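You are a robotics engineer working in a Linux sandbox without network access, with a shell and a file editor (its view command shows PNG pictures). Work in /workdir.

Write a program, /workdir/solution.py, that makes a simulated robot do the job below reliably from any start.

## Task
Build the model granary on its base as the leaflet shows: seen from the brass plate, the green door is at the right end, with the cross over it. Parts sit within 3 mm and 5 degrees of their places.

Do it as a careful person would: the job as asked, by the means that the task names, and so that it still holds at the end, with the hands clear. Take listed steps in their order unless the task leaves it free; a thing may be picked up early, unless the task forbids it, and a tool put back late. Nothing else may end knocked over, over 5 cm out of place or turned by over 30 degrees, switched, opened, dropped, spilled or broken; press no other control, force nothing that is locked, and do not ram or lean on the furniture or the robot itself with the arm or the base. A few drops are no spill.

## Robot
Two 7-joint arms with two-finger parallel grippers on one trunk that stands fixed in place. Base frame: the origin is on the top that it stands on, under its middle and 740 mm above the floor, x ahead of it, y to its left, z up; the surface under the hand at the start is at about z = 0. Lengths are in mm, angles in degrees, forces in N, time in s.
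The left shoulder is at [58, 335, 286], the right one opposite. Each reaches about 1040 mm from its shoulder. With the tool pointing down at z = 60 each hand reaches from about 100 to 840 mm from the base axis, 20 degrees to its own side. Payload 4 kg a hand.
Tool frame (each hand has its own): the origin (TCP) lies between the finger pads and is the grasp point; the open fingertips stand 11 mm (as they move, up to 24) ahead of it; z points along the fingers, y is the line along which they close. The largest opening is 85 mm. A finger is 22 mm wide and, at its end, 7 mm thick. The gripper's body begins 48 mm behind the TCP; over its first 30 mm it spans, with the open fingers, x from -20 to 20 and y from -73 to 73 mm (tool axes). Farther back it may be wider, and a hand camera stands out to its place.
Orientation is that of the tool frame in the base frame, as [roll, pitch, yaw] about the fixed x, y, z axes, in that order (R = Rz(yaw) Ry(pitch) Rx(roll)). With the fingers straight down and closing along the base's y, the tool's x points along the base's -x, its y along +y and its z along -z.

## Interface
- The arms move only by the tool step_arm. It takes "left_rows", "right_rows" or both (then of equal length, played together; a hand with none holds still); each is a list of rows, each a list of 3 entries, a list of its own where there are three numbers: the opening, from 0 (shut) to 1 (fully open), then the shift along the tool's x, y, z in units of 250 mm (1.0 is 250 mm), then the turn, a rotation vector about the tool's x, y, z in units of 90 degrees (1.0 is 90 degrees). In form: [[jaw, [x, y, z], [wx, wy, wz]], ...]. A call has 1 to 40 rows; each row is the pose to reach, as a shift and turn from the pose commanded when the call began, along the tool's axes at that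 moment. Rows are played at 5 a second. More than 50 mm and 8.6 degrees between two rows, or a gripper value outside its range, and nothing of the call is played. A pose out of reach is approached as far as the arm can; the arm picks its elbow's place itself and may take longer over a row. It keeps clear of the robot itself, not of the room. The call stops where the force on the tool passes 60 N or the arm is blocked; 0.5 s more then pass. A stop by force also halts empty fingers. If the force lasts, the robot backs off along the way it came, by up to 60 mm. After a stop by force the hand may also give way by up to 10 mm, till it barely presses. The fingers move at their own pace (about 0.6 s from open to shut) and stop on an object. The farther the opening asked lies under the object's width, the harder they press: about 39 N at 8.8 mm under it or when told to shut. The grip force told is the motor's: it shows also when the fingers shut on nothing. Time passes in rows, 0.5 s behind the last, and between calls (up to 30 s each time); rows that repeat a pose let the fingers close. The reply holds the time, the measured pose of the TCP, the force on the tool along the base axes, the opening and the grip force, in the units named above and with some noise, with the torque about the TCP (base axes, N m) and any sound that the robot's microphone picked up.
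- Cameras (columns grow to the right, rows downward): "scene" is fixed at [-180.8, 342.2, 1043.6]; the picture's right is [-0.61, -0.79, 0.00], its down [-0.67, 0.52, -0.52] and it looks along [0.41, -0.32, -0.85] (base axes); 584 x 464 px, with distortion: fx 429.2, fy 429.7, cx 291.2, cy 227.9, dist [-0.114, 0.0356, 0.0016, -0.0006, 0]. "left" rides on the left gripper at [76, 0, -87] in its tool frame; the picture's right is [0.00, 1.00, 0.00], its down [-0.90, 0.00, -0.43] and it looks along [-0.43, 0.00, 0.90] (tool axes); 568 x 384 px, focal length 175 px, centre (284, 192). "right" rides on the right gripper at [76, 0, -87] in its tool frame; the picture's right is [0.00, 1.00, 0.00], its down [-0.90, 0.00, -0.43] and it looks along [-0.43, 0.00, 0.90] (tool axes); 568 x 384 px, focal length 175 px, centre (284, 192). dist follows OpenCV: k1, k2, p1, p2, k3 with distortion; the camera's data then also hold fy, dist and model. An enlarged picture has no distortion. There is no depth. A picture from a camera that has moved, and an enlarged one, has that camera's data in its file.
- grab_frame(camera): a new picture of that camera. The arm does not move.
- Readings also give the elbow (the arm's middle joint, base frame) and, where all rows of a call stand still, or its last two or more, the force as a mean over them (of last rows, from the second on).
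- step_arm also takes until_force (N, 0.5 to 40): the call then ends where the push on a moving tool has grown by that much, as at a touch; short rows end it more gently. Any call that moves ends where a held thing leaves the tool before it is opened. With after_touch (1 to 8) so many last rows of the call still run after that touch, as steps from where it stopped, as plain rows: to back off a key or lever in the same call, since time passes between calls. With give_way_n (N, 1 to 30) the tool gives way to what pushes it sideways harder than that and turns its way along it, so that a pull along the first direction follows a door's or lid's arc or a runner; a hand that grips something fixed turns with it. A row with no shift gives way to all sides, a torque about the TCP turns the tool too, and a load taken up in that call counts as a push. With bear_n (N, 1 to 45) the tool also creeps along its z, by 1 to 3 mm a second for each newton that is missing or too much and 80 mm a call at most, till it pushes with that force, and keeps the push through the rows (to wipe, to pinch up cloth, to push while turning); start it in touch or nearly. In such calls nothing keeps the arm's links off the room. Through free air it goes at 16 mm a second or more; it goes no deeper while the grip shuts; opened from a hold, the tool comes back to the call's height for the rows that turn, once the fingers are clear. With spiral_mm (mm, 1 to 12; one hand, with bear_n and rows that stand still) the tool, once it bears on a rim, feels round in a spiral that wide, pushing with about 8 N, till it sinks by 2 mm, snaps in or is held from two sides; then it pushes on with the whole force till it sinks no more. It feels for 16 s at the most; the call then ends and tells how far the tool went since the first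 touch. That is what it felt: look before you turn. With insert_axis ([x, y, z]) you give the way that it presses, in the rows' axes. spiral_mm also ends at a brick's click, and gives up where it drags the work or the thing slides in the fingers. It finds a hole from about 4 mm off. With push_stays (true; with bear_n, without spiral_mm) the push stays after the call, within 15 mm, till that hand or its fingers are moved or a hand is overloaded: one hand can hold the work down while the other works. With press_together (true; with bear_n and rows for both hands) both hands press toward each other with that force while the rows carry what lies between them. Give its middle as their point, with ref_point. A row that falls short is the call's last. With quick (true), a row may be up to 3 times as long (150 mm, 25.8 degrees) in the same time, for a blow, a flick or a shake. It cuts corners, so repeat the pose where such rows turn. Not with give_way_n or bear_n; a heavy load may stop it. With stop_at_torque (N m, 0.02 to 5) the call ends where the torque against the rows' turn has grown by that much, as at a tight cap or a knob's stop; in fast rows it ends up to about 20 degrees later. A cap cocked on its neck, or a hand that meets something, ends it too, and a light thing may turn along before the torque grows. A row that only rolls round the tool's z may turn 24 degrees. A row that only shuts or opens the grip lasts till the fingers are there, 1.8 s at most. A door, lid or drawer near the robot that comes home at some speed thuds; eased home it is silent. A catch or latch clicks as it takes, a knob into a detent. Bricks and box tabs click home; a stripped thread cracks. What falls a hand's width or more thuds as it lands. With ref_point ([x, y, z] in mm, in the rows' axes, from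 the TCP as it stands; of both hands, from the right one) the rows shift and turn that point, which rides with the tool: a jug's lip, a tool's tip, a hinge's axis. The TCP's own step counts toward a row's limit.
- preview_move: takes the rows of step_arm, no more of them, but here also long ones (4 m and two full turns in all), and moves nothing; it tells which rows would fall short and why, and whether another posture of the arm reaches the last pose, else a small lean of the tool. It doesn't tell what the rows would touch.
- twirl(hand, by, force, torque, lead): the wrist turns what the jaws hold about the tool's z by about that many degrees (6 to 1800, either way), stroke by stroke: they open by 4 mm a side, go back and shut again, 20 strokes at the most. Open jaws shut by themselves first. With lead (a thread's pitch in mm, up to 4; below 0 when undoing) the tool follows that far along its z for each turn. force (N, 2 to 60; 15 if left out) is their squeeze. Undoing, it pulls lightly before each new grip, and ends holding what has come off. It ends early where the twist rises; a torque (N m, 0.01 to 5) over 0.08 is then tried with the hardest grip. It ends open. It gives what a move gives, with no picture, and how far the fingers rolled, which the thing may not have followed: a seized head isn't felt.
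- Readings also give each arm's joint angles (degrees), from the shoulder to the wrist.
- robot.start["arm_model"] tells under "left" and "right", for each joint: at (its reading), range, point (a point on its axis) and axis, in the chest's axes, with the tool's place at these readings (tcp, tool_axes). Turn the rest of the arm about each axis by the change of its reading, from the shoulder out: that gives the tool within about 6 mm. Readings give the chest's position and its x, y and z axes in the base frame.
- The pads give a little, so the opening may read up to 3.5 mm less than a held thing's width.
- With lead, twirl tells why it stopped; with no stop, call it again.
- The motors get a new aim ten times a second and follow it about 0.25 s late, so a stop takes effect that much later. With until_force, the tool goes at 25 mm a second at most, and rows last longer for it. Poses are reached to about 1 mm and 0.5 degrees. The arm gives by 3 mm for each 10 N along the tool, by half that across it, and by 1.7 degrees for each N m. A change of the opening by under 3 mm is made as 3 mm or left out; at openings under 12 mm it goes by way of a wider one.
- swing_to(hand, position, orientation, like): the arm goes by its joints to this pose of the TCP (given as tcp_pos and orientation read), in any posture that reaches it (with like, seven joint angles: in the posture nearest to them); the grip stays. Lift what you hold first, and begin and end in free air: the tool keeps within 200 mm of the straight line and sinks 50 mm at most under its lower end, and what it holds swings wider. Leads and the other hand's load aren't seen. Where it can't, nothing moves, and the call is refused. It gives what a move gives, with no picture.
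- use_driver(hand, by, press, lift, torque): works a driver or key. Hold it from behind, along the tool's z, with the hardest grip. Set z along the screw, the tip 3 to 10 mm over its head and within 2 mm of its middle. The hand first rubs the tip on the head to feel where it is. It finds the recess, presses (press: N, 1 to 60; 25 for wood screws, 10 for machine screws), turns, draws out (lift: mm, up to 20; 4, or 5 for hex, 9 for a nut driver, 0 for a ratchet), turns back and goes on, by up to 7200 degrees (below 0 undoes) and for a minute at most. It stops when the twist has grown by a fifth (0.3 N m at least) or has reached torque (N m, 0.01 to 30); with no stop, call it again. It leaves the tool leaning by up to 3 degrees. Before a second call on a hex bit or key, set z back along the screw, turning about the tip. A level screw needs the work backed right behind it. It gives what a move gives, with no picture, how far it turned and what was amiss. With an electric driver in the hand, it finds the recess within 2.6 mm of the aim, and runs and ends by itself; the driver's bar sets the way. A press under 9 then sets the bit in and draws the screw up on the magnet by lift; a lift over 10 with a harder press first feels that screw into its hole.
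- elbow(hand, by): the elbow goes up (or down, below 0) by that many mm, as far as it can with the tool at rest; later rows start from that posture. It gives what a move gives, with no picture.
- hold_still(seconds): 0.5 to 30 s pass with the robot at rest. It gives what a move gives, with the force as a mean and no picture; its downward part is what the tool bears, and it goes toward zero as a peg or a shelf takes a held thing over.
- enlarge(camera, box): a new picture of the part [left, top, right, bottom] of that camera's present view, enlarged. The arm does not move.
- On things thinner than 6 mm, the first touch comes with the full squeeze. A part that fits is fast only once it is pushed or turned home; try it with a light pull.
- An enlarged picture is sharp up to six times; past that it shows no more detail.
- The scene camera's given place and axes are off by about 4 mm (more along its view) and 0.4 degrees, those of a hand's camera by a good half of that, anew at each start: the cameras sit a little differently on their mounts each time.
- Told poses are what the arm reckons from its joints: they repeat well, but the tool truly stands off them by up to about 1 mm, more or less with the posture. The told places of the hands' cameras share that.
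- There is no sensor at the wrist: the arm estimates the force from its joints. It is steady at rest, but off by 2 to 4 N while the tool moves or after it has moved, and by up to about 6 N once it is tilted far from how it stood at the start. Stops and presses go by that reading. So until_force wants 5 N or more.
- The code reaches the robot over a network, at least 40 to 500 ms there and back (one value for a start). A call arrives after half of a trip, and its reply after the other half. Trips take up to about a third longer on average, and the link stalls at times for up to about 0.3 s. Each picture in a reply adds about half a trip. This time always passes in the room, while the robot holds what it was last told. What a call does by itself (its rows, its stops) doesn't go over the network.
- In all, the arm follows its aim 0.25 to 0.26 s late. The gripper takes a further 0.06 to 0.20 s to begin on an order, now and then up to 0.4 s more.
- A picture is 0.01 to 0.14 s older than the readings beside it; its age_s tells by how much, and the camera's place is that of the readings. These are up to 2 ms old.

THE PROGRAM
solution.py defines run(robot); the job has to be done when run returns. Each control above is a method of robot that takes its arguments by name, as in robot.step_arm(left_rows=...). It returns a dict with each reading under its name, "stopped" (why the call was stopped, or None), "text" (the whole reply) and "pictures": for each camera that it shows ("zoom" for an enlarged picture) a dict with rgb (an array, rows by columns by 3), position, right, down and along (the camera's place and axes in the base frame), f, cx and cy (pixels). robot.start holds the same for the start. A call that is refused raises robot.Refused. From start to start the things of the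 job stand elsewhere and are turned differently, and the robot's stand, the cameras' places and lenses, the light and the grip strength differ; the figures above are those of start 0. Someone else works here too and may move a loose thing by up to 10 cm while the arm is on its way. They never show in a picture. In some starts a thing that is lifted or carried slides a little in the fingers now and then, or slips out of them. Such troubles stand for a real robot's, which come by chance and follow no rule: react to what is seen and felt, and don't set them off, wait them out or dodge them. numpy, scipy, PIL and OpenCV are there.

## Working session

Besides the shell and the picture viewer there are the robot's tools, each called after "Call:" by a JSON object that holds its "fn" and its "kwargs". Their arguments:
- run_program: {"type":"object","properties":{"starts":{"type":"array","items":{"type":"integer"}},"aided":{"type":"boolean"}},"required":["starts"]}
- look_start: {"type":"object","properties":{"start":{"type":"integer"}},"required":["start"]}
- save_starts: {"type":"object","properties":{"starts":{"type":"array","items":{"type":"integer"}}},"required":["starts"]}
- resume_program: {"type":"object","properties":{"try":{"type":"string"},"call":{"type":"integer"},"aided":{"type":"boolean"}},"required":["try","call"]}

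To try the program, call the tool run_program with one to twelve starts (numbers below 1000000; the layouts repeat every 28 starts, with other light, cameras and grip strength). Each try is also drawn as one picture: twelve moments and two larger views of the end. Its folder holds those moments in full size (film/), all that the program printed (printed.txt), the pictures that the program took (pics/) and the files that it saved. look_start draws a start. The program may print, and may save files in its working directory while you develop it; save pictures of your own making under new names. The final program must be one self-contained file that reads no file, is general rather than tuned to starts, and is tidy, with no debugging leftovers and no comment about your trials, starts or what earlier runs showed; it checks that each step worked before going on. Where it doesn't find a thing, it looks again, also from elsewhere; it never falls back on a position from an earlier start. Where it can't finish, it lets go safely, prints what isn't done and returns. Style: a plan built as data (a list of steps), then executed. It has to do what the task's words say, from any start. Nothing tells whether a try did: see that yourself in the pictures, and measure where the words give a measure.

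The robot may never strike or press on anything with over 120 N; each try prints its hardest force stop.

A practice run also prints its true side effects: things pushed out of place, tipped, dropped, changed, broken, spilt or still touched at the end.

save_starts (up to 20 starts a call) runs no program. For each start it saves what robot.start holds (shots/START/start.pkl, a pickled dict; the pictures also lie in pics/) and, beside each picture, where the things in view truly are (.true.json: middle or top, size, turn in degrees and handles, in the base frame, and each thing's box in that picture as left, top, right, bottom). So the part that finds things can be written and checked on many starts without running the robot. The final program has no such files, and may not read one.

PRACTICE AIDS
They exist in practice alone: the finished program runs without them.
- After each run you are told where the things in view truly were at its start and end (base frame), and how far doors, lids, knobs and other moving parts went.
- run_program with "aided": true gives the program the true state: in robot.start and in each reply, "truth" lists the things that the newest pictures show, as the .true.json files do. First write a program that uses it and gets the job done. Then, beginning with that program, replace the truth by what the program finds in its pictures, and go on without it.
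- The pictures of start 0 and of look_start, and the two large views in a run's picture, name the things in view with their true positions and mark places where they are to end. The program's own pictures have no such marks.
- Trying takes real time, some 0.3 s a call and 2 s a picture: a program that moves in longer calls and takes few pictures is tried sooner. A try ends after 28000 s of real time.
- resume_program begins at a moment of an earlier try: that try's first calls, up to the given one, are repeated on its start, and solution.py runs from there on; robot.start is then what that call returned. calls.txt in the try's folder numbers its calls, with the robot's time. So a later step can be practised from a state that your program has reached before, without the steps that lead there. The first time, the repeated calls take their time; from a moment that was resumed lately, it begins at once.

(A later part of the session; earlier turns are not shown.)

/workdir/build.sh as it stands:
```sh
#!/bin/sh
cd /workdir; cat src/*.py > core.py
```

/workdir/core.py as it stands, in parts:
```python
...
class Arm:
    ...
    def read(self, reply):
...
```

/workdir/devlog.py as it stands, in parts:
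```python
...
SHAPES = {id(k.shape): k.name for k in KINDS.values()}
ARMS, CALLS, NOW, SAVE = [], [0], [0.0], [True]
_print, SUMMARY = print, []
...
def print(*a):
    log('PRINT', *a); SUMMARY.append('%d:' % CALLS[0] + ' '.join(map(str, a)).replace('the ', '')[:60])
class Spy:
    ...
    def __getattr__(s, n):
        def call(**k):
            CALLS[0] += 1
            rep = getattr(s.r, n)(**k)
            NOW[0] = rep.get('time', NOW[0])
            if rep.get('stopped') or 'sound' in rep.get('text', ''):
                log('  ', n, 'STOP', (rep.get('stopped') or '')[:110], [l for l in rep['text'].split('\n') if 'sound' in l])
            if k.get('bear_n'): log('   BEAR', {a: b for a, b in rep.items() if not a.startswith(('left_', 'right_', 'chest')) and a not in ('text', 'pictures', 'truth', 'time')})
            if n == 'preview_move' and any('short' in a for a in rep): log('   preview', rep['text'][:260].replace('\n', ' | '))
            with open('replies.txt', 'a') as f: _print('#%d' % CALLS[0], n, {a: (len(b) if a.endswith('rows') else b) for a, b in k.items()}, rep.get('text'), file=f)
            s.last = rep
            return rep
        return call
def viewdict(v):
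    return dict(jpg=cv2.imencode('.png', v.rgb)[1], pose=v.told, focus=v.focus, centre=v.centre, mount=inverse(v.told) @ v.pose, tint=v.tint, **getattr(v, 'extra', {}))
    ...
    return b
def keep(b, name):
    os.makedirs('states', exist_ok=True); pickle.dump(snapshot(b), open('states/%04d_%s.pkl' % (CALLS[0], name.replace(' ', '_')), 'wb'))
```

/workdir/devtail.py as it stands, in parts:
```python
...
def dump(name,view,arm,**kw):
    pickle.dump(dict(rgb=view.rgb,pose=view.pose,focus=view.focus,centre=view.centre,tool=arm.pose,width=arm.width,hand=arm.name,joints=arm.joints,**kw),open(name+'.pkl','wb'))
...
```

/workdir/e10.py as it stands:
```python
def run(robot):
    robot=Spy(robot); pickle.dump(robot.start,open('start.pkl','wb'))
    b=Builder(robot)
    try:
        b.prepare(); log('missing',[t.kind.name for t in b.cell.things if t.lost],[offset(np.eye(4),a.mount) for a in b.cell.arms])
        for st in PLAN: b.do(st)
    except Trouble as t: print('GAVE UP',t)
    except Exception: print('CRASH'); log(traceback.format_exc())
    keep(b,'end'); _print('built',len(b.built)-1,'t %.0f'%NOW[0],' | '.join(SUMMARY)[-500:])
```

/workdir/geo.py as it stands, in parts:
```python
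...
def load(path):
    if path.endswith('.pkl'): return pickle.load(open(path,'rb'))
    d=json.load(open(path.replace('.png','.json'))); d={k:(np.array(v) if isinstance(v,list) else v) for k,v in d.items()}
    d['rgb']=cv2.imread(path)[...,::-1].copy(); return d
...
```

```bash
cd /workdir; cat src/i_plan.py src/j_steps.py src/k_build.py
```

```text
# ---------------------------------------------------------------- choosing arm and grasp

Site = namedtuple("Site", "pose rise")
Stance = namedtuple("Stance", "cost tool exit")
Leg = namedtuple("Leg", "cost arm grasp pick put site")
IN_HAND = None
HOVER = 22.0
SLIDE_SHIFT, SLIDE_TURN = 40.0, 25.0


def engagement(body, tool, width, exit_):
    """How far the fingers must go in a direction to be clear of a body."""
    return (carry(body.pose, body.shape.corners) @ exit_).max() - (carry(tool, gripper(width)[0].corners) @ exit_).min()


class Planner:
    """Finds the easiest way to bring one thing from where it is to a site."""

    def __init__(self, cell, thing):
        self.cell, self.thing, self.kind = cell, thing, thing.kind
        self.obstacles = {arm: cell.obstacles(arm, thing, *cell.riders(thing)) for arm in cell.arms}
        self.known = {}

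    def strains(self, arm, grasps, site):
        """Tool poses for each grasp and each alike turn of the thing at a site, and how awkward they are."""
        tools = site.pose @ self.kind.symmetries @ np.array([grasp.tool for grasp in grasps])[:, None]
        tips = np.array([(own[:, 2, :3] @ gripper(grasp.width)[0].corners.T).min(1) for own, grasp in zip(tools, grasps)])
        clear = tips + tools[..., 2, 3] > 0.9
        flat = tools[clear]
        strain = np.maximum(arm.postures(flat)[0], arm.postures(shift(z=site.rise + HOVER) @ flat)[0])
        strain += (np.maximum(-arm.side * flat[:, 1, 3] - 40.0, 0.0) / 110.0) ** 2
        for shunned in arm.shunned:
            near = np.linalg.norm(flat[:, :2, 3] - shunned[:2, 3], axis=1) < 70.0
            strain += near * np.where(np.einsum("kij,ij->k", flat[:, :3, :3], shunned[:3, :3]) > 2.9, 50.0, 6.0)
        strains = np.full(clear.shape, np.inf)
        strains[clear] = strain
        return tools, strains

    def tightness(self, arm, tool, width, way):
        """How closely the hand passes other things along a way to a pose: 0 is clear, infinite is blocked."""
        key = (arm, tool.round(2).tobytes(), width, way.round(1).tobytes())
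            least = 7.0
            for share in (0.0, 0.2, 0.6, 1.0):
                pose = shift(*share * way) @ tool
                if least >= 1.5:
                    hand = [Body(shape, pose) for shape in (*gripper(width + GAP), gripper(width)[0])]
                    least = self.cell.room(arm, pose, hand, self.obstacles[arm], least)
            self.known[key] = ((7.0 - least) / 2.5) ** 2 if least >= 1.5 else np.inf

    def stance(self, arm, grasp, site, tools, strains, limit=np.inf):
        """The best of the tool poses that one grasp leaves at a site; the hand comes from above, or else along its fingers."""
        best = Stance(limit, None, None)
        for k in np.argsort(strains):
            exits = [(UP, 0.0), (-tools[k, :3, 2], 3.0)] if site.rise == 0.0 and -0.98 < tools[k, 2, 2] < -0.3 else [(UP, 0.0)]
            for exit_, extra in exits:
                if strains[k] + extra < best.cost:
                    length = max(site.rise, engagement(Body(self.kind.shape, site.pose), tools[k], grasp.width, exit_)) + HOVER
                    cost = strains[k] + extra + self.tightness(arm, tools[k], grasp.width, length * exit_)
                    best = Stance(cost, tools[k], exit_) if cost < best.cost else best
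        return best

    def leg(self, start, end, limit=np.inf):
        """The easiest carry from one site to another in a single grasp, if there is one under the limit."""
        if start is IN_HAND:
            arm = next(arm for arm in self.cell.arms if arm.load)
            tools, strains = self.strains(arm, [arm.grasp._replace(tool=inverse(arm.held))], end)
            put = self.stance(arm, arm.grasp, end, tools[0], strains[0], limit)
            return None if put.tool is None else Leg(put.cost, arm, arm.grasp, None, put, end)
        grasps, options, best = self.kind.grasps, [], None
        for arm in self.cell.arms:
            (picks, pick_strains), (puts, put_strains) = (self.strains(arm, grasps, site) for site in (start, end))
            for k, grasp in enumerate(grasps):
                bound = grasp.cost + pick_strains[k].min() + put_strains[k].min()
                options.append((bound, arm, grasp, (picks[k], pick_strains[k]), (puts[k], put_strains[k])))
        for bound, arm, grasp, picking, putting in sorted(options, key=lambda option: option[0]):
            if bound >= limit:
                break
            pick = self.stance(arm, grasp, start, *picking, limit - grasp.cost - putting[1].min())
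            if pick.tool is not None:
                put = self.stance(arm, grasp, end, *putting, limit - grasp.cost - pick.cost)
                if put.tool is not None:
                    limit = grasp.cost + pick.cost + put.cost
                    best = Leg(limit, arm, grasp, pick, put, end)
        return best

    def free_sites(self, near, rest):
        """Places on open table where the thing can rest in a given way, the nearest to a point first."""
        points = self.cell.spots(25.0)
        points = points[np.argsort(np.linalg.norm(points - near, axis=1))]
        corners = carry(rest, self.kind.shape.corners)
        middle = (corners.min(0) + corners.max(0)) / 2 * [1, 1, 0]
        span = np.abs(corners - middle)[:, :2].max() + 35.0
        cloud = np.vstack([obstacles.cloud for obstacles in self.obstacles.values()])
        points = points[self.cell.on_table(points, span) & (cKDTree(cloud[cloud[:, 2] < 130.0, :2]).query(points[:, :2])[0] > span)]
        yaws = np.arange(0.0, 360.0 / len(self.kind.symmetries), 30.0) if rest[2, 2] > 0.99 else np.arange(0.0, 360.0, 45.0)
        while len(points):
            yield from (Site(shift(*points[0]) @ turn(z=yaw) @ shift(*-middle) @ rest, 0.0) for yaw in yaws)
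            points = points[np.linalg.norm(points - points[0], axis=1) > 70.0]

    def way(self, start, end):
        """The first leg of the easiest way to a site: straight there, or to a place from which it goes on in a new grasp."""
        best = self.leg(start, end)
        if best is None and start is not IN_HAND and self.leg(start, start) is None:
            return None
        limit = best.cost - self.kind.regrasp if best else np.inf
        near = (self.thing.pose[:3, 3] + end.pose[:3, 3]) / 2
        for rest in self.kind.rests[:1 if self.thing.pose[2, 2] > 0.9 else 2]:
            for site in itertools.islice(self.free_sites(near, rest), 60 if limit > 0.0 else 0):
                onward = self.leg(site, end, limit)
                if onward is None and best is None and rest[2, 2] < 0.9:
                    onward = self.leg(site, Site(shift(*site.pose[:2, 3]) @ turn(z=bearing(site.pose[:, 1])) @ self.kind.rests[0], 0.0))
                first = onward and self.leg(start, site, limit - onward.cost)
                if first:
                    best, limit = first._replace(cost=first.cost + onward.cost + self.kind.regrasp), first.cost + onward.cost - 0.5
        return best

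    def slide(self, pose):
        """The easiest way to slide the thing over the table to a pose, if nothing is in its way."""
        start, skin, best = Site(self.thing.pose, 0.0), self.kind.shape.skin(5.0), None
        gaps = [clearance(carry(one, skin), self.obstacles[self.cell.arms[0]].bodies, 8.0) for one in [start.pose] + between(start.pose, pose, 10.0)]
        if min(gaps) < gaps[0] - 1.0 or not self.cell.on_table(carry(pose, skin)).all():
            return None
        for arm in self.cell.arms:
            (picks, pick_strains), (puts, put_strains) = (self.strains(arm, self.kind.grasps, site) for site in (start, Site(pose, 0.0)))
            for k, end in np.argwhere(np.isfinite(pick_strains + put_strains)):
                grasp = self.kind.grasps[k]
                limit = (best.cost if best else np.inf) - grasp.cost
                pick = self.stance(arm, grasp, start, picks[k, [end]], pick_strains[k, [end]], limit)
                put = self.stance(arm, grasp, Site(pose, 0.0), puts[k, [end]], put_strains[k, [end]], limit - pick.cost)
                if pick.tool is not None and put.tool is not None:
                    best = Leg(grasp.cost + pick.cost + put.cost, arm, grasp, pick, put, Site(pose, 0.0))
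        return best

    def shunt(self, end):
        """A short slide of a rack, well within what leaves it in its place, after which its parts can be brought to a site."""
        cell, rack = self.cell, self.thing
        planners, now = [Planner(cell, rider) for rider in cell.riders(rack)], rack.pose

        def site_after(rider, pose):
            return Site(pose @ inverse(now) @ rider.pose, RACK_DEPTH)

        def promise(pose):
            return sum(min((np.array([grasp.cost for grasp in one.kind.grasps]) + one.strains(arm, one.kind.grasps, end)[1].min(1)
                            + one.strains(arm, one.kind.grasps, site_after(one.thing, pose))[1].min(1)).min() for arm in cell.arms)
                       for one in planners)

        moves = itertools.product((0.5, 1.0), range(0, 360, 30), (-1.0, -0.5, 0.0, 0.5, 1.0))
        poses = [nudge(rack.home, np.array([*carry(turn(z=heading), [far * SLIDE_SHIFT, 0, 0]), 0, 0, spin * SLIDE_TURN])) for far, heading, spin in moves]
        for hope, pose in sorted(((promise(pose), pose) for pose in poses), key=lambda pair: pair[0]):
            leg = self.slide(pose) if np.isfinite(hope) else None
            if leg:
                cell.relocate(rack, pose)
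                legs = [Planner(cell, rider).leg(Site(rider.pose, RACK_DEPTH), end) for rider in cell.riders(rack)]
                cell.relocate(rack, now)
                if all(legs):
                    return leg
        return None


# ---------------------------------------------------------------- the plan

# A step brings a part of some kind to its place in the base's frame.  The part slides down into it over the
# last `rise` millimetres, guided by the parts of the steps that are named under `on`.
Step = namedtuple("Step", "name kind place rise on")

PLAN = [
    *(Step(f"pillar {k}", PILLAR, shift(x, y, 12.0), 10.0, ["base"]) for k, (x, y) in enumerate(SOCKETS, 1)),
    *(Step(f"capstone {k}", CAPSTONE, shift(x, y, 68.0), 21.0, [f"pillar {k}"]) for k, (x, y) in enumerate(SOCKETS, 1)),
    Step("floor", FLOOR, shift(z=79.0), 10.0, ["base"]),
    Step("door gable", DOOR_GABLE, shift(ENDS[0], 0, 91.0), 10.0, ["floor"]),
    Step("plain gable", PLAIN_GABLE, shift(ENDS[1], 0, 91.0) @ turn(z=180), 10.0, ["floor"]),
    Step("front wall", WALL, shift(0, -38.1, 91.0), 73.5, ["door gable", "plain gable"]),
    Step("back wall", WALL, shift(0, 38.1, 91.0), 73.5, ["door gable", "plain gable"]),
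    Step("roof", ROOF, shift(z=150.0), 36.0, ["door gable", "plain gable"]),
    Step("cross", CROSS, shift(ENDS[0], 0, 197.0), 10.0, ["roof"]),
    Step("pinnacle", PINNACLE, shift(ENDS[1], 0, 197.0), 10.0, ["roof"]),
]


# ---------------------------------------------------------------- carrying out the plan

ATTEMPTS = 4
PLAIN_SIGHT = 0.4
TOUCH = 7.0


def surroundings(body, margin):
    """The corners of a box round a body."""
    corners = body.shape.corners
    return carry(body.pose, box(*zip(corners.min(0) - margin, corners.max(0) + margin)))


def nearest_alike(kind, pose, other):
    """Of the turns of a pose that look alike, the one nearest to another pose."""
    return min(pose @ kind.symmetries, key=lambda alike: apart(alike, other)[1])


class Builder:
    """Does the steps, and tries again where one fails."""

    def __init__(self, robot):
        self.cell = Cell(robot)
        self.built = {}

    def prepare(self):
        by_arm = self.cell.first_survey()
        self.cell.take_stock(by_arm)
        self.cell.orient(sum(by_arm.values(), []))
        self.built["base"], = self.cell.of_kind(BASE)

    def site(self, step):
        """Where a step's part belongs, going by the parts that guide it."""
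        guides = [self.built[name] for name in step.on]
        planned, seen = (np.vstack([carry(getattr(guide, key), guide.shape.corners) for guide in guides]) for key in ("place", "pose"))
        spreads = [(points - points.mean(0)) @ [1, 1j, 0] for points in (planned, seen)]
        frame = shift(*seen.mean(0)) @ turn(z=np.angle(np.vdot(*spreads), deg=True)) @ shift(*-planned.mean(0))
        return Site(frame @ step.place, step.rise)

    def measure(self, thing, views, wide, fine):
        """Correct a thing's pose from the views."""
        found = fit(thing.body, views, self.cell.bodies(thing, *(arm.load for arm in self.cell.arms)), freedom(wide), freedom(fine))
        if found.support < PLAIN_SIGHT or found.count < 12:
            raise Lost(thing)
        self.cell.relocate(thing, found.pose)

    def measure_load(self, arm):
        """Correct how the held part sits in the fingers."""
        part = arm.load
        view = arm.photograph(surroundings(Body(part.shape, arm.pose @ arm.held), 6.0))
        view.screens = view.screens[:2]
        for wide in ((3, 1, 3, 2, 5, 2), (9, 1.5, 9, 3, 20, 3)):
            found = fit(Body(part.shape, arm.pose @ arm.held), [view], [], freedom(wide, arm.pose), freedom((2, 0.5, 2, 1, 3, 1), arm.pose))
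            if found.support >= PLAIN_SIGHT:
                arm.held, part.pose = inverse(arm.pose) @ found.pose, found.pose
                return view
        raise Trouble(f"the {part.kind.name} does not sit in the fingers as it should")

    def vantage(self, arm, hover, things, region):
        """A pose beside the hover from which the camera sees most of the things' edges within a region."""
        obstacles, best = self.cell.obstacles(arm), (0.0, hover)
        low, high = region.min(0), region.max(0)
        distances = (50.0, 130.0) if (high - low).max() > 200.0 else (50.0,)
        for distance, heading, lift in itertools.product(distances, range(0, 360, 45), (15.0, 50.0)):
            pose = shift(*carry(turn(z=heading), [distance, 0.0, lift])) @ hover
            view, seen = arm.view_from(pose), 0.0
            for thing in things:
                points, stretch = edge_points(thing.body, view, self.cell.bodies(thing, arm.load), 5.0)
                inside = ((points > low) & (points < high)).all(1)
                seen += (np.linalg.norm(stretch, axis=1) / np.linalg.norm(points - view.eye, axis=1))[inside].sum()
            seen /= 1.0 + arm.postures([pose])[0][0]
            if seen > best[0] and self.cell.room(arm, pose, view.screens, obstacles, 14.0) >= 14.0:
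                best = seen, pose
        return best[1]

    def approach(self, arm, tool, way, things, region):
        """Go to the start of a way to a pose by a second point of view; returns the pictures of a region from both."""
        hover, views = shift(*way) @ tool, []
        try:
            self.cell.travel(arm, self.vantage(arm, hover, things, region), hover, tool)
            views.append(arm.photograph(region))
        except Lost:
            raise
        except Trouble:
            arm.shunned = arm.shunned[:-1]
        self.cell.travel(arm, hover, tool)
        return views + [arm.photograph(region)]

    def descend(self, arm, tool, step):
        """Go straight to a pose by feel; returns how far short of it a touch ended the move."""
        return apart(arm.pose, tool)[0] if arm.move(tool, step, until_force=TOUCH) else 0.0

    def feel_for_hole(self, arm):
        """Bear lightly on the rim, and let the part find its hole."""
        arm.follow([arm.aim] * 2, bear_n=8.0, spiral_mm=2.5, insert_axis=(-UP @ arm.aim[:3, :3]).tolist())

    def take_hold(self, part, leg):
        """Measure a thing and shut the fingers on it."""
        arm, width, exit_ = leg.arm, leg.grasp.width, leg.pick.exit
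        planned = part.pose
        depth = engagement(part.body, leg.pick.tool, width, exit_)
        arm.set_jaw(width + GAP)
        views = self.approach(arm, leg.pick.tool, (depth + HOVER) * exit_, [part], surroundings(part.body, 18.0))
        if part.pose[2, 2] > 0.98:
            self.measure(part, views, (5, 5, 2, 0, 0, 15 if part.kind.small else 3), (3, 3, 1.5, 0, 0, 5))
        else:
            self.measure(part, views, (5, 5, 3, 10, 10, 10), (3, 3, 1.5, 5, 5, 5))
        part.pose = nearest_alike(part.kind, part.pose, planned)
        tool = part.pose @ inverse(planned) @ leg.pick.tool
        arm.home_in(shift(*(depth + 6.0) * exit_) @ tool, 15.0)
        if self.descend(arm, tool, 5.0) > 2.0:
            arm.move(shift(*(depth + HOVER) * exit_) @ tool, 15.0)
            arm.shunned.append(tool)
            raise Lost(part, "is not clear for the fingers")
        arm.set_jaw(width - 10.0)
        if abs(arm.width - width) > 4.0:
            arm.set_jaw(max(width, arm.width) + GAP)
            arm.move(shift(*(depth + HOVER) * exit_) @ tool, 15.0)
            raise Lost(part)
        arm.load, arm.grasp, arm.held = part, leg.grasp, inverse(tool) @ part.pose

    def pick(self, part, leg):
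        arm = leg.arm
        self.take_hold(part, leg)
        part.carrier = None
        arm.move(shift(z=max(part.sunk, 8.0)) @ arm.aim, 4.0)
        part.sunk = 0.0
        arm.move(shift(*(HOVER if leg.pick.exit is UP else 2 * HOVER) * leg.pick.exit) @ arm.aim, 12.0)
        view = self.measure_load(arm)
        if part.kind is PINNACLE:
            self.tell_tenon(arm, view)

    def slide(self, rack, leg):
        """Slide a rack a little nearer."""
        arm = leg.arm
        self.take_hold(rack, leg)
        arm.load = None
        goal = shift(z=0.5) @ nudge(rack.pose, offset(rack.pose, leg.site.pose) * [1, 1, 0, 0, 0, 1]) @ inverse(arm.held)
        move = offset(arm.aim, goal)
        arm.follow([nudge(arm.aim, move * share) for share in np.linspace(0.0, 1.0, 20)], until_force=20.0)
        self.cell.relocate(rack, nudge(rack.pose, offset(rack.pose, arm.pose @ arm.held) * [1, 1, 0, 0, 0, 1]))
        self.release(arm, rack, leg.put.exit)
        self.measure(rack, [arm.photograph(surroundings(rack.body, 20.0))], (8, 8, 0, 0, 0, 6), (3, 3, 0, 0, 0, 3))

    def tell_tenon(self, arm, view):
        """The pinnacle looks the same from four sides but for its tenon: see which way that stands out against the table."""
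        part = arm.load
        masks = [view.silhouette([Body(part.shape, part.pose @ turn(z=yaw))]) for yaw in (0.0, 90.0)]
        votes = [(0.5 - paints(view)[..., 0])[ndimage.binary_erosion(one & ~other)].sum() for one, other in (masks, masks[::-1])]
        if votes[1] > votes[0]:
            arm.held = arm.held @ turn(z=90.0)
            part.pose = arm.pose @ arm.held

    def release(self, arm, thing, exit_=UP):
        """Let go, and draw the fingers clear."""
        arm.load = None
        arm.set_jaw(arm.grasp.width + GAP)
        arm.move(shift(*(engagement(thing.body, arm.aim, arm.width, exit_) + HOVER) * exit_) @ arm.aim, 12.0)

    def set_down(self, leg):
        arm, part = leg.arm, leg.arm.load
        self.cell.travel(arm, shift(*HOVER * (leg.put.exit + 0.3 * UP)) @ leg.put.tool, leg.put.tool)
        self.measure_load(arm)
        tool = nearest_alike(part.kind, leg.site.pose, part.pose) @ inverse(arm.held)
        arm.move(shift(z=6.0) @ tool, 10.0)
        self.descend(arm, shift(z=-1.0) @ tool, 1.2)
        self.release(arm, part, leg.put.exit)

    def seat(self, leg, step):
        arm, part, guides = leg.arm, leg.arm.load, [self.built[name] for name in step.on]
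        region = surroundings(Body(part.shape, leg.site.pose), 28.0)
        if not part.kind.small:
            region = np.vstack([region] + [surroundings(guide.body, 5.0) for guide in guides])
        views = self.approach(arm, leg.put.tool, (step.rise + HOVER) * UP, guides, region)
        for guide in guides:
            self.measure(guide, views, (5, 5, 3, 0, 0, 2), (3, 3, 2, 0, 0, 1))
        self.measure_load(arm)
        target = nearest_alike(part.kind, self.site(step).pose, part.pose)
        tool = target @ inverse(arm.held)
        arm.home_in(shift(z=step.rise + 3.0) @ tool)
        if self.descend(arm, shift(z=max(step.rise - 10.0, 0.0)) @ tool, 1.2) or self.descend(arm, shift(z=-0.3) @ tool, 2.5):
            self.measure_load(arm)
            if part.pose[2, 3] - target[2, 3] > 0.6 * step.rise and part.refusals >= 2:
                self.feel_for_hole(arm)
                self.measure_load(arm)
            if part.pose[2, 3] - target[2, 3] > 0.6 * step.rise:
                arm.move(shift(z=step.rise + HOVER) @ tool, 8.0)
                part.refusals += 1
                if part.kind is PINNACLE and part.refusals % 2 == 0:
                    arm.held = arm.held @ turn(z=90.0)
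                raise Trouble(f"the {part.kind.name} does not go in")
        part.sunk = step.rise + 2.0
        self.release(arm, part)
        self.check(arm, part, step)

    def check(self, arm, part, step):
        """See that a part sits in its place, and count it as built."""
        views = [arm.photograph(surroundings(part.body, 12.0))]
        self.measure(part, views, (3, 3, 3, 3, 3, 3), (2, 2, 1, 2, 2, 2))
        target = self.site(step).pose
        part.pose = nearest_alike(part.kind, part.pose, target)
        error = offset(target, part.pose)
        if np.linalg.norm(error[:3]) > 3.0 or np.linalg.norm(error[3:5]) > 4.0:
            raise Trouble(f"the {part.kind.name} sits askew")
        part.place, part.carrier = step.place, self.built["base"]
        self.built[step.name] = part

    def choose(self, step):
        """What to move next for a step, and how: the part in a hand, or the nearest loose one, or else its rack."""
        site = self.site(step)
        held = [arm.load for arm in self.cell.arms if arm.load]
        loose = [thing for thing in self.cell.of_kind(step.kind) if thing.place is None]
        for part in held or sorted(loose, key=lambda thing: apart(thing.pose, site.pose)[0]):
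            leg = Planner(self.cell, part).way(IN_HAND if held else Site(part.pose, part.sunk), site)
            if leg:
                return part, leg
        for rack in {part.carrier for part in loose if part.carrier}:
            rack.home = rack.pose if rack.home is None else rack.home
            leg = Planner(self.cell, rack).shunt(site)
            if leg:
                return rack, leg
        raise Trouble(f"no {step.kind.name} can be brought to its place")

    def attempt(self, step):
        for _ in range(8):
            part, leg = self.choose(step)
            if part.kind.cargo:
                self.slide(part, leg)
            elif leg.arm.load is None:
                self.pick(part, leg)
            elif leg.site.rise == 0.0:
                self.set_down(leg)
            else:
                return self.seat(leg, step)
        raise Trouble(f"the {step.kind.name} gets no nearer to its place")

    def recover(self, thing):
        """Find a thing again after it slipped or was moved."""
        for arm in self.cell.arms:
            if not (arm.load or self.cell.at_rest(arm)):
                arm.set_jaw(arm.width + GAP)
                arm.move(shift(z=40.0) @ arm.aim, 12.0)
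        self.cell.search(thing.carrier or thing)

    def do(self, step):
        lost = None
        for _ in range(ATTEMPTS):
            try:
                if lost:
                    thing, lost = lost, None
                    self.recover(thing)
                return self.attempt(step)
            except Trouble as trouble:
                print(f"{step.name}: {trouble}")
                lost = getattr(trouble, "thing", None)
        raise Trouble(f"{step.name} is not in place")
```

```bash
cd /workdir; cat sim.py dg.py fake.py mklay.py map.py rs.py; cat t20.py t21.py; ls runs; du -sh runs; df -h . | tail -1
```

```text
"offline: the whole plan with a kinematic robot and no vision. sim.py LAYOUT.. ; layouts come from lay/N.pkl"
from rs import *
import rs, dev
def layout(n):
    S=pickle.load(open(f'/workdir/lay/{n}.pkl','rb')); r=fake.Fake(0); r.state=dict(S['start'])
    b=restore(r,S['start'],S['state']); r.cell=c=b.cell
    for a in c.arms:
        a.lens[:3,:3]=Rotation.from_matrix(a.lens[:3,:3]).as_matrix(); a.aim=a.pose=c.rests[a]; a.joints=np.zeros(7); a.shunned=[]
        r.state[a.name+'_tcp_pos']=a.pose[:3,3]; r.state[a.name+'_orientation']=Rotation.from_matrix(a.pose[:3,:3]).as_euler('xyz',degrees=True); r.state[a.name+'_joint angles']=[0]*7
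    return b
OUT=[]
_choose=Builder.choose
class Stop(Exception): pass
def choose(s,st):
    try: return _choose(s,st)
    except Trouble: raise Stop()
Builder.choose=choose
Builder.measure=lambda *a,**k: None
Builder.measure_load=lambda *a,**k: None
Builder.tell_tenon=lambda *a: None
rs.keep=lambda *a: None
rs.print=lambda *a: OUT.append('['+' '.join(map(str,a)).replace('the ','')+']')
def pre(s,part,leg): leg.arm.block=leg.grasp.width; OUT.append('%s:%s%.0f/%.0f'%(part.kind.name[:3],leg.arm.name[0],leg.cost,tilt_of(leg.pick.tool))+'x'*(leg.pick.exit is not UP)+(str(offset(part.pose,leg.site.pose)[[0,1,5]].round()) if part.kind.cargo else '')) if leg.cost>4 or part.kind.cargo or '-v' in sys.argv else None
wrap_method(Builder,'take_hold',pre)
wrap_method(Builder,'release',lambda s,arm,*a: setattr(arm,'block',0))
if __name__=='__main__':
  for n in [a for a in sys.argv[1:] if a[0]!='-']:
    b=layout(n); OUT.clear(); t=time.time()
    for st in PLAN:
        try: b.do(st)
        except (Trouble,Stop) as e:
            OUT.append('FAIL '+st.name); 
            for a in b.cell.arms: a.load=None; a.block=0
            p=[t for t in b.cell.of_kind(st.kind) if t.place is None][0]; p.carrier=None; p.pose=b.site(st).pose; p.place=st.place; b.built[st.name]=p
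    print(n,'%.0fs'%(time.time()-t),' '.join(k for i,k in enumerate(OUT) if i==0 or k!=OUT[i-1]),flush=True)
from sim import *
import collections
def upto(n,name):
    b=layout(n)
    for st in PLAN:
        if st.name==name: return b,st
        s=b.site(st); p=min([t for t in b.cell.of_kind(st.kind) if t.place is None],key=lambda t:apart(t.pose,s.pose)[0]); p.pose,p.place,p.carrier=s.pose,st.place,b.built['base']; b.built[st.name]=p
def why(c,P,arm,T,w,way):
    for share in (0,.2,.6,1):
        pose=shift(*share*way)@T; hand=[Body(s,pose) for s in (*gripper(w+GAP),gripper(w)[0])]+[Body(CAMERA_CASE,pose)]; O=P.obstacles[arm]
        (st,),(el,)=arm.postures([pose]); fore=np.linspace(el,carry(pose,-WRIST*UP),5); cs=np.vstack([carry(b.pose,b.shape.corners) for b in hand])
        if not np.isfinite(st): return 'posture%g'%share
        if not c.within_bounds(cs) or not c.within_bounds(fore,40): return 'bounds'
        if clearance(fore,O.tall,70)<70: return 'forearm'
        if min(lowest(hand[1]),lowest(hand[-1]))<6: return 'low'
        for b in O.bodies:
            if c.room(arm,pose,hand[:-1],Obstacles([b],carry(b.pose,b.shape.skin(5.0 if b.shape.radius<160 else 14.)),[]),3)<1.5: return SHAPES.get(id(b.shape),'robot')+'%g'%share
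def diag(b,part,site):
    c=b.cell; P=Planner(c,part)
    for arm in c.arms:
        tools,st=P.strains(arm,part.kind.grasps,site); res=collections.Counter(); ok=[]
        for k,j in np.argwhere(np.isfinite(st))[:400]:
            g=part.kind.grasps[k]; T=tools[k,j]; way=(max(site.rise,engagement(Body(part.shape,site.pose),T,g.width,UP))+HOVER)*UP; t=P.tightness(arm,T,g.width,way)
            if np.isfinite(t): ok.append('%.1f+%.1f+%.1f/%d'%(g.cost,st[k,j],t,round(tilt_of(T))))
            else: res[why(c,P,arm,T,g.width,way)]+=1
        print('  ',arm.name,'of',st.size,dict(res),len(ok),sorted(ok,key=lambda s:eval(s.split('/')[0]))[:5])
if __name__=='__main__':
    b,st=upto(sys.argv[1],sys.argv[2])
    for p in b.cell.of_kind(st.kind):
        if p.place is None:
            print('pick',p.pose[:3,3],bearing(p.pose[:,0]),p.pose[:3,2]); diag(b,p,Site(p.pose,p.sunk))
            print('put',b.site(st).pose[:3,3]); diag(b,p,b.site(st))
            if p.carrier: print('rack',p.carrier.pose[:3,3],bearing(p.carrier.pose[:,0])); diag(b,p.carrier,Site(p.carrier.pose,0))
from dev import *
class Fake:
    "kinematic stand-in for the robot"
    class Refused(Exception): pass
    def __init__(s,start):
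        s.start=pickle.load(open(f'/workdir/shots/{start%28}/start.pkl','rb')); s.state=dict(s.start); s.t=0; s.cell=None
    def elbow(s,**k): return dict(s.state,stopped=None)
    def swing_to(s,**k): return dict(s.state,stopped=None)
    def preview_move(s,**k): return {}
    def step_arm(s,**k):
        for arm in s.cell.arms:
            rows=k.get(arm.name+'_rows')
            if rows:
                for a,b in zip([[0,[0]*3,[0]*3]]+rows,rows):
                    assert np.linalg.norm(np.subtract(a[1],b[1]))*250<50 and np.degrees((Rotation.from_rotvec(np.multiply(a[2],np.pi/2)).inv()*Rotation.from_rotvec(np.multiply(b[2],np.pi/2))).magnitude())<8.6,(a,b)
                j,p,w=rows[-1]; P=arm.aim@shift(*np.multiply(p,250))@turn(*np.multiply(w,90)); s.t+=.2*len(rows)+.7
                n=arm.name; s.state[n+'_tcp_pos']=P[:3,3]; s.state[n+'_orientation']=Rotation.from_matrix(P[:3,:3]).as_euler('xyz',degrees=True)
                s.state[n+'_gripper_width']=max(j*85,getattr(arm,'block',0)); s.state[n+'_elbow']=arm.postures([P])[1][0]
                s.state[n+'_joint angles']=[0,0,0,0,0,0,-arm.side*arm.polar(P)[5]]
        return dict(s.state,stopped=None)
    def enlarge(s,camera,box):
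        arm=[a for a in s.cell.arms if a.name==camera][0]; k=568/(box[2]-box[0])
        return {'pictures':{'zoom':dict(zip(("right","down","along","position"),(arm.pose@arm.lens)[:3].T),rgb=np.zeros((384,568,3),np.uint8),f=175.3*k,cx=(284-box[0])*k,cy=(192-box[1])*k)}}
def fakecell(s):
    r=Fake(s); c=Cell(r); r.cell=c; return r,c
"collect the first state of each layout into lay/"
from rs import *
os.makedirs('lay',exist_ok=True)
for d in sorted(glob.glob('runs/*_start*')):
    n=int(d.split('start')[1])%28; f=sorted(glob.glob(d+'/states/*pillar_1.pkl'))
    if f and 'lost' in (S:=pickle.load(open(f[0],'rb'))): pickle.dump(dict(start=pickle.load(open(d+'/start.pkl','rb')),state=S),open(f'lay/{n}.pkl','wb'))
import dev
for n in (7,10,13,22,23,24,26,27):
    if not os.path.exists(f'lay/{n}.pkl'):
        D=pickle.load(open(sorted(glob.glob(f'runs/*_start{n}/survey2.pkl'))[-1],'rb'))
        r=fake.Fake(n); r.start=D['start']; r.state=dict(r.start); b=Builder(r); c=r.cell=b.cell; W={a:[] for a in c.arms}
        for d in D['views']:
            P=d['pose']; v=View(dict(rgb=d['rgb'],right=P[:3,0],down=P[:3,1],along=P[:3,2],position=P[:3,3],f=d['focus'],cx=d['centre'][0]+.5,cy=d['centre'][1]+.5),np.eye(4),[Body(s,d['tool']) for s in gripper(d['width'])])
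            for a,(p,e,w) in zip(c.arms,d['arms']): a.pose,a.elbow,a.width=p,e,w
            W[[a for a in c.arms if a.name==d['hand']][0]].append(c.screened(v))
        c.first_survey=lambda: W; b.prepare()
        pickle.dump(dict(start=D['start'],state=snapshot(b)),open(f'lay/{n}.pkl','wb')); print(n,[t.kind.name for t in c.things if t.lost])
"top view sketches of layouts"
from sim import *
def sketch(b,name,sc=.42):
    c=b.cell; im=np.full((480,720,3),255,np.uint8); px=lambda p: np.column_stack([360-np.atleast_2d(p)[:,1]*sc,400-np.atleast_2d(p)[:,0]*sc]).astype(np.int32)
    cv2.fillPoly(im,[px(c.corners)],(200,230,200))
    for a in c.arms:
        for r in (49,728): cv2.circle(im,tuple(px(a.shoulder)[0]),int(r*sc),(120,120,255),1)
        cv2.drawMarker(im,tuple(px(c.rests[a][:3,3])[0]),(0,0,255),0,8)
    for t,col in [(Body(MAST,np.eye(4)),(0,0,0))]+[(t.body,{'red':(200,60,40),'wood':(210,170,90),'grey':(110,110,110)}[t.kind.paint]) for t in c.things if not t.lost]:
        for s in t.shape.solids: cv2.polylines(im,[cv2.convexHull(px(carry(t.pose,s.corners)))],True,col,1)
    cv2.putText(im,str(name),(4,20),0,.7,(0,0,0),2); return im
if __name__=='__main__': dev.sheet([sketch(layout(n),n) for n in sys.argv[1:]],2)
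"offline: restore a saved state with the fake robot"
import sys,glob,pickle
src=open('/workdir/core.py').read()+open('/workdir/devlog.py').read()
exec(compile(src,'core+devlog','exec'))
log=lambda *a: None
import fake
SAVE[0]=False
def state(run,which=-1):
    run=sorted(glob.glob('/workdir/runs/'+run))[-1]
    f=sorted(glob.glob(run+'/states/*.pkl'))[which] if isinstance(which,int) else sorted(glob.glob(run+'/states/*%s*.pkl'%which))[0]
    r=fake.Fake(0); st=pickle.load(open(run+'/start.pkl','rb')); r.state=dict(st)
    b=restore(r,st,pickle.load(open(f,'rb'))); r.cell=b.cell
    for a in b.cell.arms:
        r.state[a.name+'_tcp_pos']=a.pose[:3,3]; r.state[a.name+'_orientation']=Rotation.from_matrix(a.pose[:3,:3]).as_euler('xyz',degrees=True)
    return b
def views_of(run,b,lo,hi):
    run=sorted(glob.glob('/workdir/runs/'+run))[-1]; c=b.cell; W={a:[] for a in c.arms}
    old=[(a.pose,a.elbow,a.width) for a in c.arms]
    for f in sorted(glob.glob(run+'/views/*.pkl')):
        if lo<=int(f[-8:-4])<=hi:
            d=pickle.load(open(f,'rb')); P=d['pose']; arm=[a for a in c.arms if a.name==d['hand']][0]
            v=View(dict(rgb=cv2.imdecode(d['jpg'],-1),right=P[:3,0],down=P[:3,1],along=P[:3,2],position=P[:3,3],f=d['focus'],cx=d['centre'][0]+.5,cy=d['centre'][1]+.5),arm.mount,[Body(s,d['tool']) for s in gripper(d['width'])])
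            v.tint=arm.tint; v.extra=d; v.name='%d %s'%(d['n'],d['hand'])
            for a,(p,e,w) in zip(c.arms,d['arms']): a.pose,a.elbow,a.width=p,e,w
            W[arm].append(c.screened(v))
    for a,(p,e,w) in zip(c.arms,old): a.pose,a.elbow,a.width=p,e,w
    return W
def crops(V,p,bodies,half=45,sc=3,n=4,images=None):
    import dev; ims=[]
    for k,v in enumerate(V):
        u=v.project(np.array(p,float))
        if v.shows(u,5):
            if images is not None: keep=v.rgb; v.rgb=(np.clip(images[k]@np.array([[0,1,0],[1,0,0],[1,1,0],[1,1,1.]]),0,1)*255).astype(np.uint8)
            im=cv2.copyMakeBorder(dev.draw(v,bodies,sc=sc),half*sc,half*sc,half*sc,half*sc,cv2.BORDER_CONSTANT); x,y=(u*sc).astype(int)
            if images is not None: v.rgb=keep
            im=im[y:y+2*half*sc,x:x+2*half*sc].copy(); cv2.putText(im,v.name,(3,14),0,.5,(255,0,255),1); ims.append(im)
    return ims
print=__import__('builtins').print
from rs import *
b=state(sys.argv[1]); c=b.cell
for a in c.arms: a.shunned=[]; a.lens[:3,:3]=Rotation.from_matrix(a.lens[:3,:3]).as_matrix()
step=[s for s in PLAN if s.name not in b.built][0]
t=time.time(); part,leg=b.choose(step)
print(step.name,part.pose[:3,3],leg.arm.name,'cost %.1f'%leg.cost,'tilt',leg.pick is not None and tilt_of(leg.pick),tilt_of(leg.put),leg.site.pose[:3,3],leg.site.pose[2,2],'%.1fs'%(time.time()-t))
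arm=leg.arm; t=time.time()
if leg.pick is not None: arm.width=leg.grasp.width+GAP; goal=shift(z=carry(part.pose, part.shape.corners)[:, 2].max()-lowest(Body(gripper(leg.grasp.width)[0], leg.pick))+HOVER)@leg.pick
else: goal=shift(z=leg.site.rise+HOVER)@leg.put
o=c.other(arm); o.aim=c.rests[o]
p=next(c.routes(arm,goal),None); print('route',p and len(p),'%.1fs'%(time.time()-t), arm.polar_now(), arm.polar(goal))
from rs import *
b=state(sys.argv[1]); c=b.cell
step=[s for s in PLAN if s.name not in b.built][0]
part=[t for t in c.of_kind(step.kind) if t.place is None][0]; P=Planner(c,part); start=Site(part.pose,12)
print(part.pose, len(part.kind.grasps))
import collections
for arm in c.arms:
    tools,st=P.strains(arm,part.kind.grasps,start); res=collections.Counter(); ok=[]
    for k,g in enumerate(part.kind.grasps):
        for j in range(tools.shape[1]):
            T=tools[k,j]
            if not np.isfinite(st[k,j]): res['posture']+=1
            elif lowest(Body(gripper(g.width)[0],T))<.9: res['table']+=1
            elif not np.isfinite(P.tightness(arm,T,g.width,12)): res['tight']+=1
            else: ok.append((round(st[k,j]+g.cost+P.tightness(arm,T,g.width,12),1),round(tilt_of(T)),round(tilt_of(g.tool))))
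    print(arm.name,res,sorted(ok)[:12])
002_start1
004_start0
005_start0
006_start0
007_start28
008_start0
009_start0
010_start0
011_start0
012_start0
013_start0
013_start10
013_start24
014_start0
014_start10
014_start11
014_start13
014_start15
014_start2
014_start22
014_start23
014_start24
014_start26
014_start27
014_start7
015_start0
015_start11
015_start15
015_start2
016_start0
016_start1
016_start11
016_start15
016_start2
016_start3
1.3G	runs
/dev/vda        252G  2.9G   79G   4% /
```

```bash
cd /workdir; export OMP_NUM_THREADS=1; sh build.sh; python3 map.py 22 24 26 27; ls runs/016_start0 | head -30
```

```text
calls.txt
film
film.png
fits.pkl
log.txt
pics
printed.txt
replies.txt
solution.py
start.pkl
states
views
```

View /workdir/v/a.png

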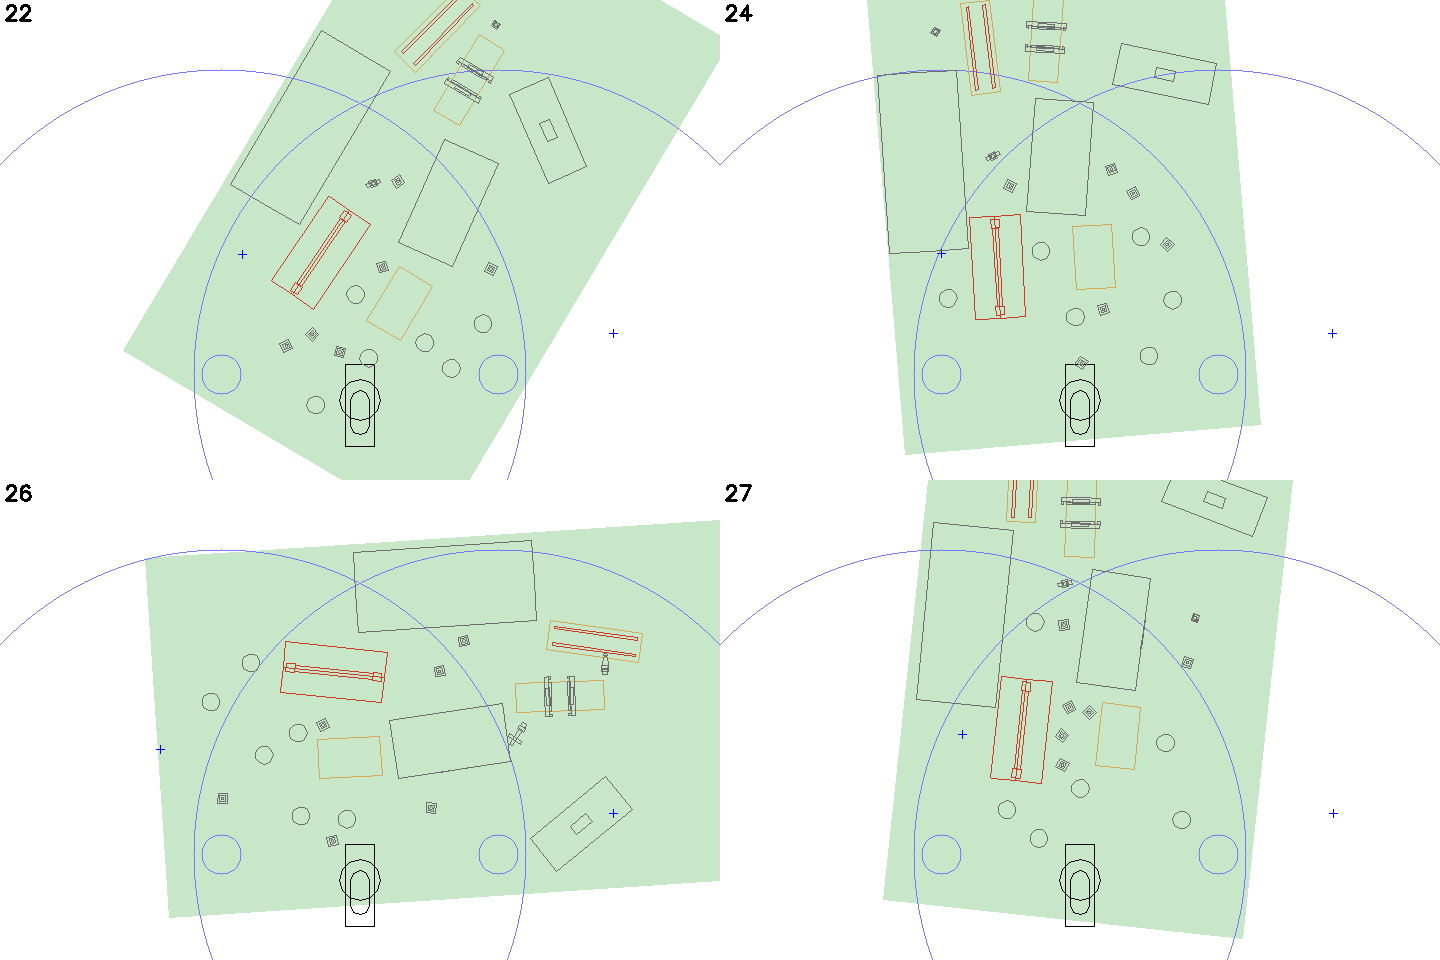

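```bash
cd /workdir; python3 -c "
import pickle
s=pickle.load(open('runs/016_start0/start.pkl','rb'))
t=s['truth']; print(type(t), len(t))
for k in (t if isinstance(t,list) else t.items()): print(str(k)[:260])
" | head -24; tail -5 runs/016_start0/printed.txt | cut -c1-600; tail -12 runs/016_start0/log.txt | cut -c1-220
```

```text
<class 'list'> 16
{'name': 'granary base', 'centre': [363.0, -229.0, 11.0], 'size': [270.0, 141.0, 22.0], 'yaw': -79.0, 'tilt': 0, 'foot_top_z': [0.0, 22.0]}
{'name': 'granary pillar', 'centre': [488.0, 283.0, 39.0], 'size': [22.0, 22.0, 77.0], 'yaw': 127.0, 'tilt': 0, 'foot_top_z': [0.0, 77.0]}
{'name': 'pillar capstone', 'centre': [379.0, -24.0, 6.0], 'size': [42.0, 40.0, 11.0], 'yaw': -75.0, 'tilt': 0, 'foot_top_z': [0.0, 11.0]}
{'name': 'granary pillar', 'centre': [445.0, 216.0, 39.0], 'size': [22.0, 22.0, 77.0], 'yaw': 11.0, 'tilt': 0, 'foot_top_z': [0.0, 77.0]}
{'name': 'pillar capstone', 'centre': [106.0, 88.0, 6.0], 'size': [42.0, 40.0, 11.0], 'yaw': -123.0, 'tilt': 0, 'foot_top_z': [0.0, 11.0]}
{'name': 'granary pillar', 'centre': [159.0, -126.0, 39.0], 'size': [22.0, 22.0, 77.0], 'yaw': 101.0, 'tilt': 0, 'foot_top_z': [0.0, 77.0]}
{'name': 'pillar capstone', 'centre': [261.0, 164.0, 6.0], 'size': [42.0, 40.0, 11.0], 'yaw': -109.0, 'tilt': 0, 'foot_top_z': [0.0, 11.0]}
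{'name': 'granary pillar', 'centre': [209.0, -108.0, 39.0], 'size': [22.0, 22.0, 77.0], 'yaw': 5.0, 'tilt': 0, 'foot_top_z': [0.0, 77.0]}
{'name': 'pillar capstone', 'centre': [381.0, 266.0, 6.0], 'size': [42.0, 40.0, 11.0], 'yaw': 114.0, 'tilt': 0, 'foot_top_z': [0.0, 11.0]}
{'name': 'granary pillar', 'centre': [370.0, 34.0, 39.0], 'size': [22.0, 22.0, 77.0], 'yaw': 52.0, 'tilt': 0, 'foot_top_z': [0.0, 77.0]}
{'name': 'pillar capstone', 'centre': [346.0, 172.0, 6.0], 'size': [42.0, 40.0, 11.0], 'yaw': 77.0, 'tilt': 0, 'foot_top_z': [0.0, 11.0]}
{'name': 'granary pillar', 'centre': [215.0, -262.0, 39.0], 'size': [22.0, 22.0, 77.0], 'yaw': 179.0, 'tilt': 0, 'foot_top_z': [0.0, 77.0]}
{'name': 'pillar capstone', 'centre': [193.0, 309.0, 6.0], 'size': [42.0, 40.0, 11.0], 'yaw': 24.0, 'tilt': 0, 'foot_top_z': [0.0, 11.0]}
{'name': 'granary floor', 'centre': [243.0, -530.0, 19.0], 'size': [232.0, 100.0, 37.0], 'yaw': 25.0, 'tilt': 0, 'foot_top_z': [0.0, 37.0]}
{'name': 'door gable', 'centre': [478.0, -477.0, 59.0], 'size': [16.0, 94.0, 104.0], 'yaw': 86.0, 'tilt': 0, 'foot_top_z': [7.0, 111.0]}
{'name': 'plain gable', 'centre': [474.0, -532.0, 59.0], 'size': [16.0, 94.0, 104.0], 'yaw': -94.0, 'tilt': 0, 'foot_top_z': [7.0, 111.0]}
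built 20 t 965 309:capstone 2: capstone slipped out of fingers | 449:capstone 6: right arm finds no way to [193. 310.  55.] | 453:capstone 6: right arm finds no way to [193. 310.  55.] | 545:door gable: door gable sits askew | 661:back wall: wall does not go in | 678:back wall: wall sits askew
[770 941s]    home_in err [-0.19 -0.33  0.09  0.22  0.04  0.07]
[771 944s]    descend short 0.0 err [-0.59 -0.23 -0.25  0.25  0.13  0.07] F [-1.7  0.2 -0.5]
[772 945s]    jaw 6.1 -> 14.1 28N F [-1.8  0.1  0.4]
[775 947s]    fit#144 measure_load pinnacle moved [-0.32 -0.57 -1.18 -0.29 -0.14 -0.09] su 0.57 n 133
[784 957s]    fit#145 measure roof moved [-0.32  0.33 -1.2  -0.   -0.    0.05] su 0.56 n 500
[785 957s]    fit#146 measure_load pinnacle moved [-0.56 -0.01 -1.63  0.38 -1.02  0.05] su 0.72 n 136
[786 959s]    home_in err [-0.44  0.34 -0.92 -0.02 -0.14 -0.04]
[787 962s]    descend short 0.0 err [-0.64  0.04 -0.72 -0.02 -0.14 -0.14] F [1.1 1.6 1. ]
[788 962s]    descend short 0.0 err [-0.54  0.14  0.28  0.   -0.24 -0.14] F [1.2 1.5 0.9]
[789 962s]    fit#147 measure_load pinnacle moved [-0.25 -0.11 -0.54  0.02 -0.28  0.  ] su 0.72 n 136
[792 965s]    fit#148 measure pinnacle moved [ 0.42 -0.03  0.12 -0.04  0.18  0.18] su 0.66 n 136
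[792 965s]  placed pinnacle off [ 0.03  0.03 -1.25  0.05 -0.47  0.03] in base [-105.42    0.41  195.76]
```

```bash
cd /workdir; python3 - <<'E'
s=open('devlog.py').read()
s=s.replace("""            s.last = rep
""","""            s.last = rep
            for t in rep.get('truth') or ():
                if 'centre' in t: TRUTH.append((CALLS[0], t))
""")
s=s.replace("ARMS, CALLS, NOW, SAVE = [], [0], [0.0], [True]","ARMS, CALLS, NOW, SAVE, TRUTH = [], [0], [0.0], [True], []")
s=s.replace("def keep(b, name):\n","def keep(b, name):\n    if name == 'end': pickle.dump(TRUTH, open('truth.pkl', 'wb'))\n")
open('devlog.py','w').write(s)
E
sh build.sh; cat core.py devlog.py e10.py > solution.py; python3 -c "import solution"
```

```text
(no output)
```

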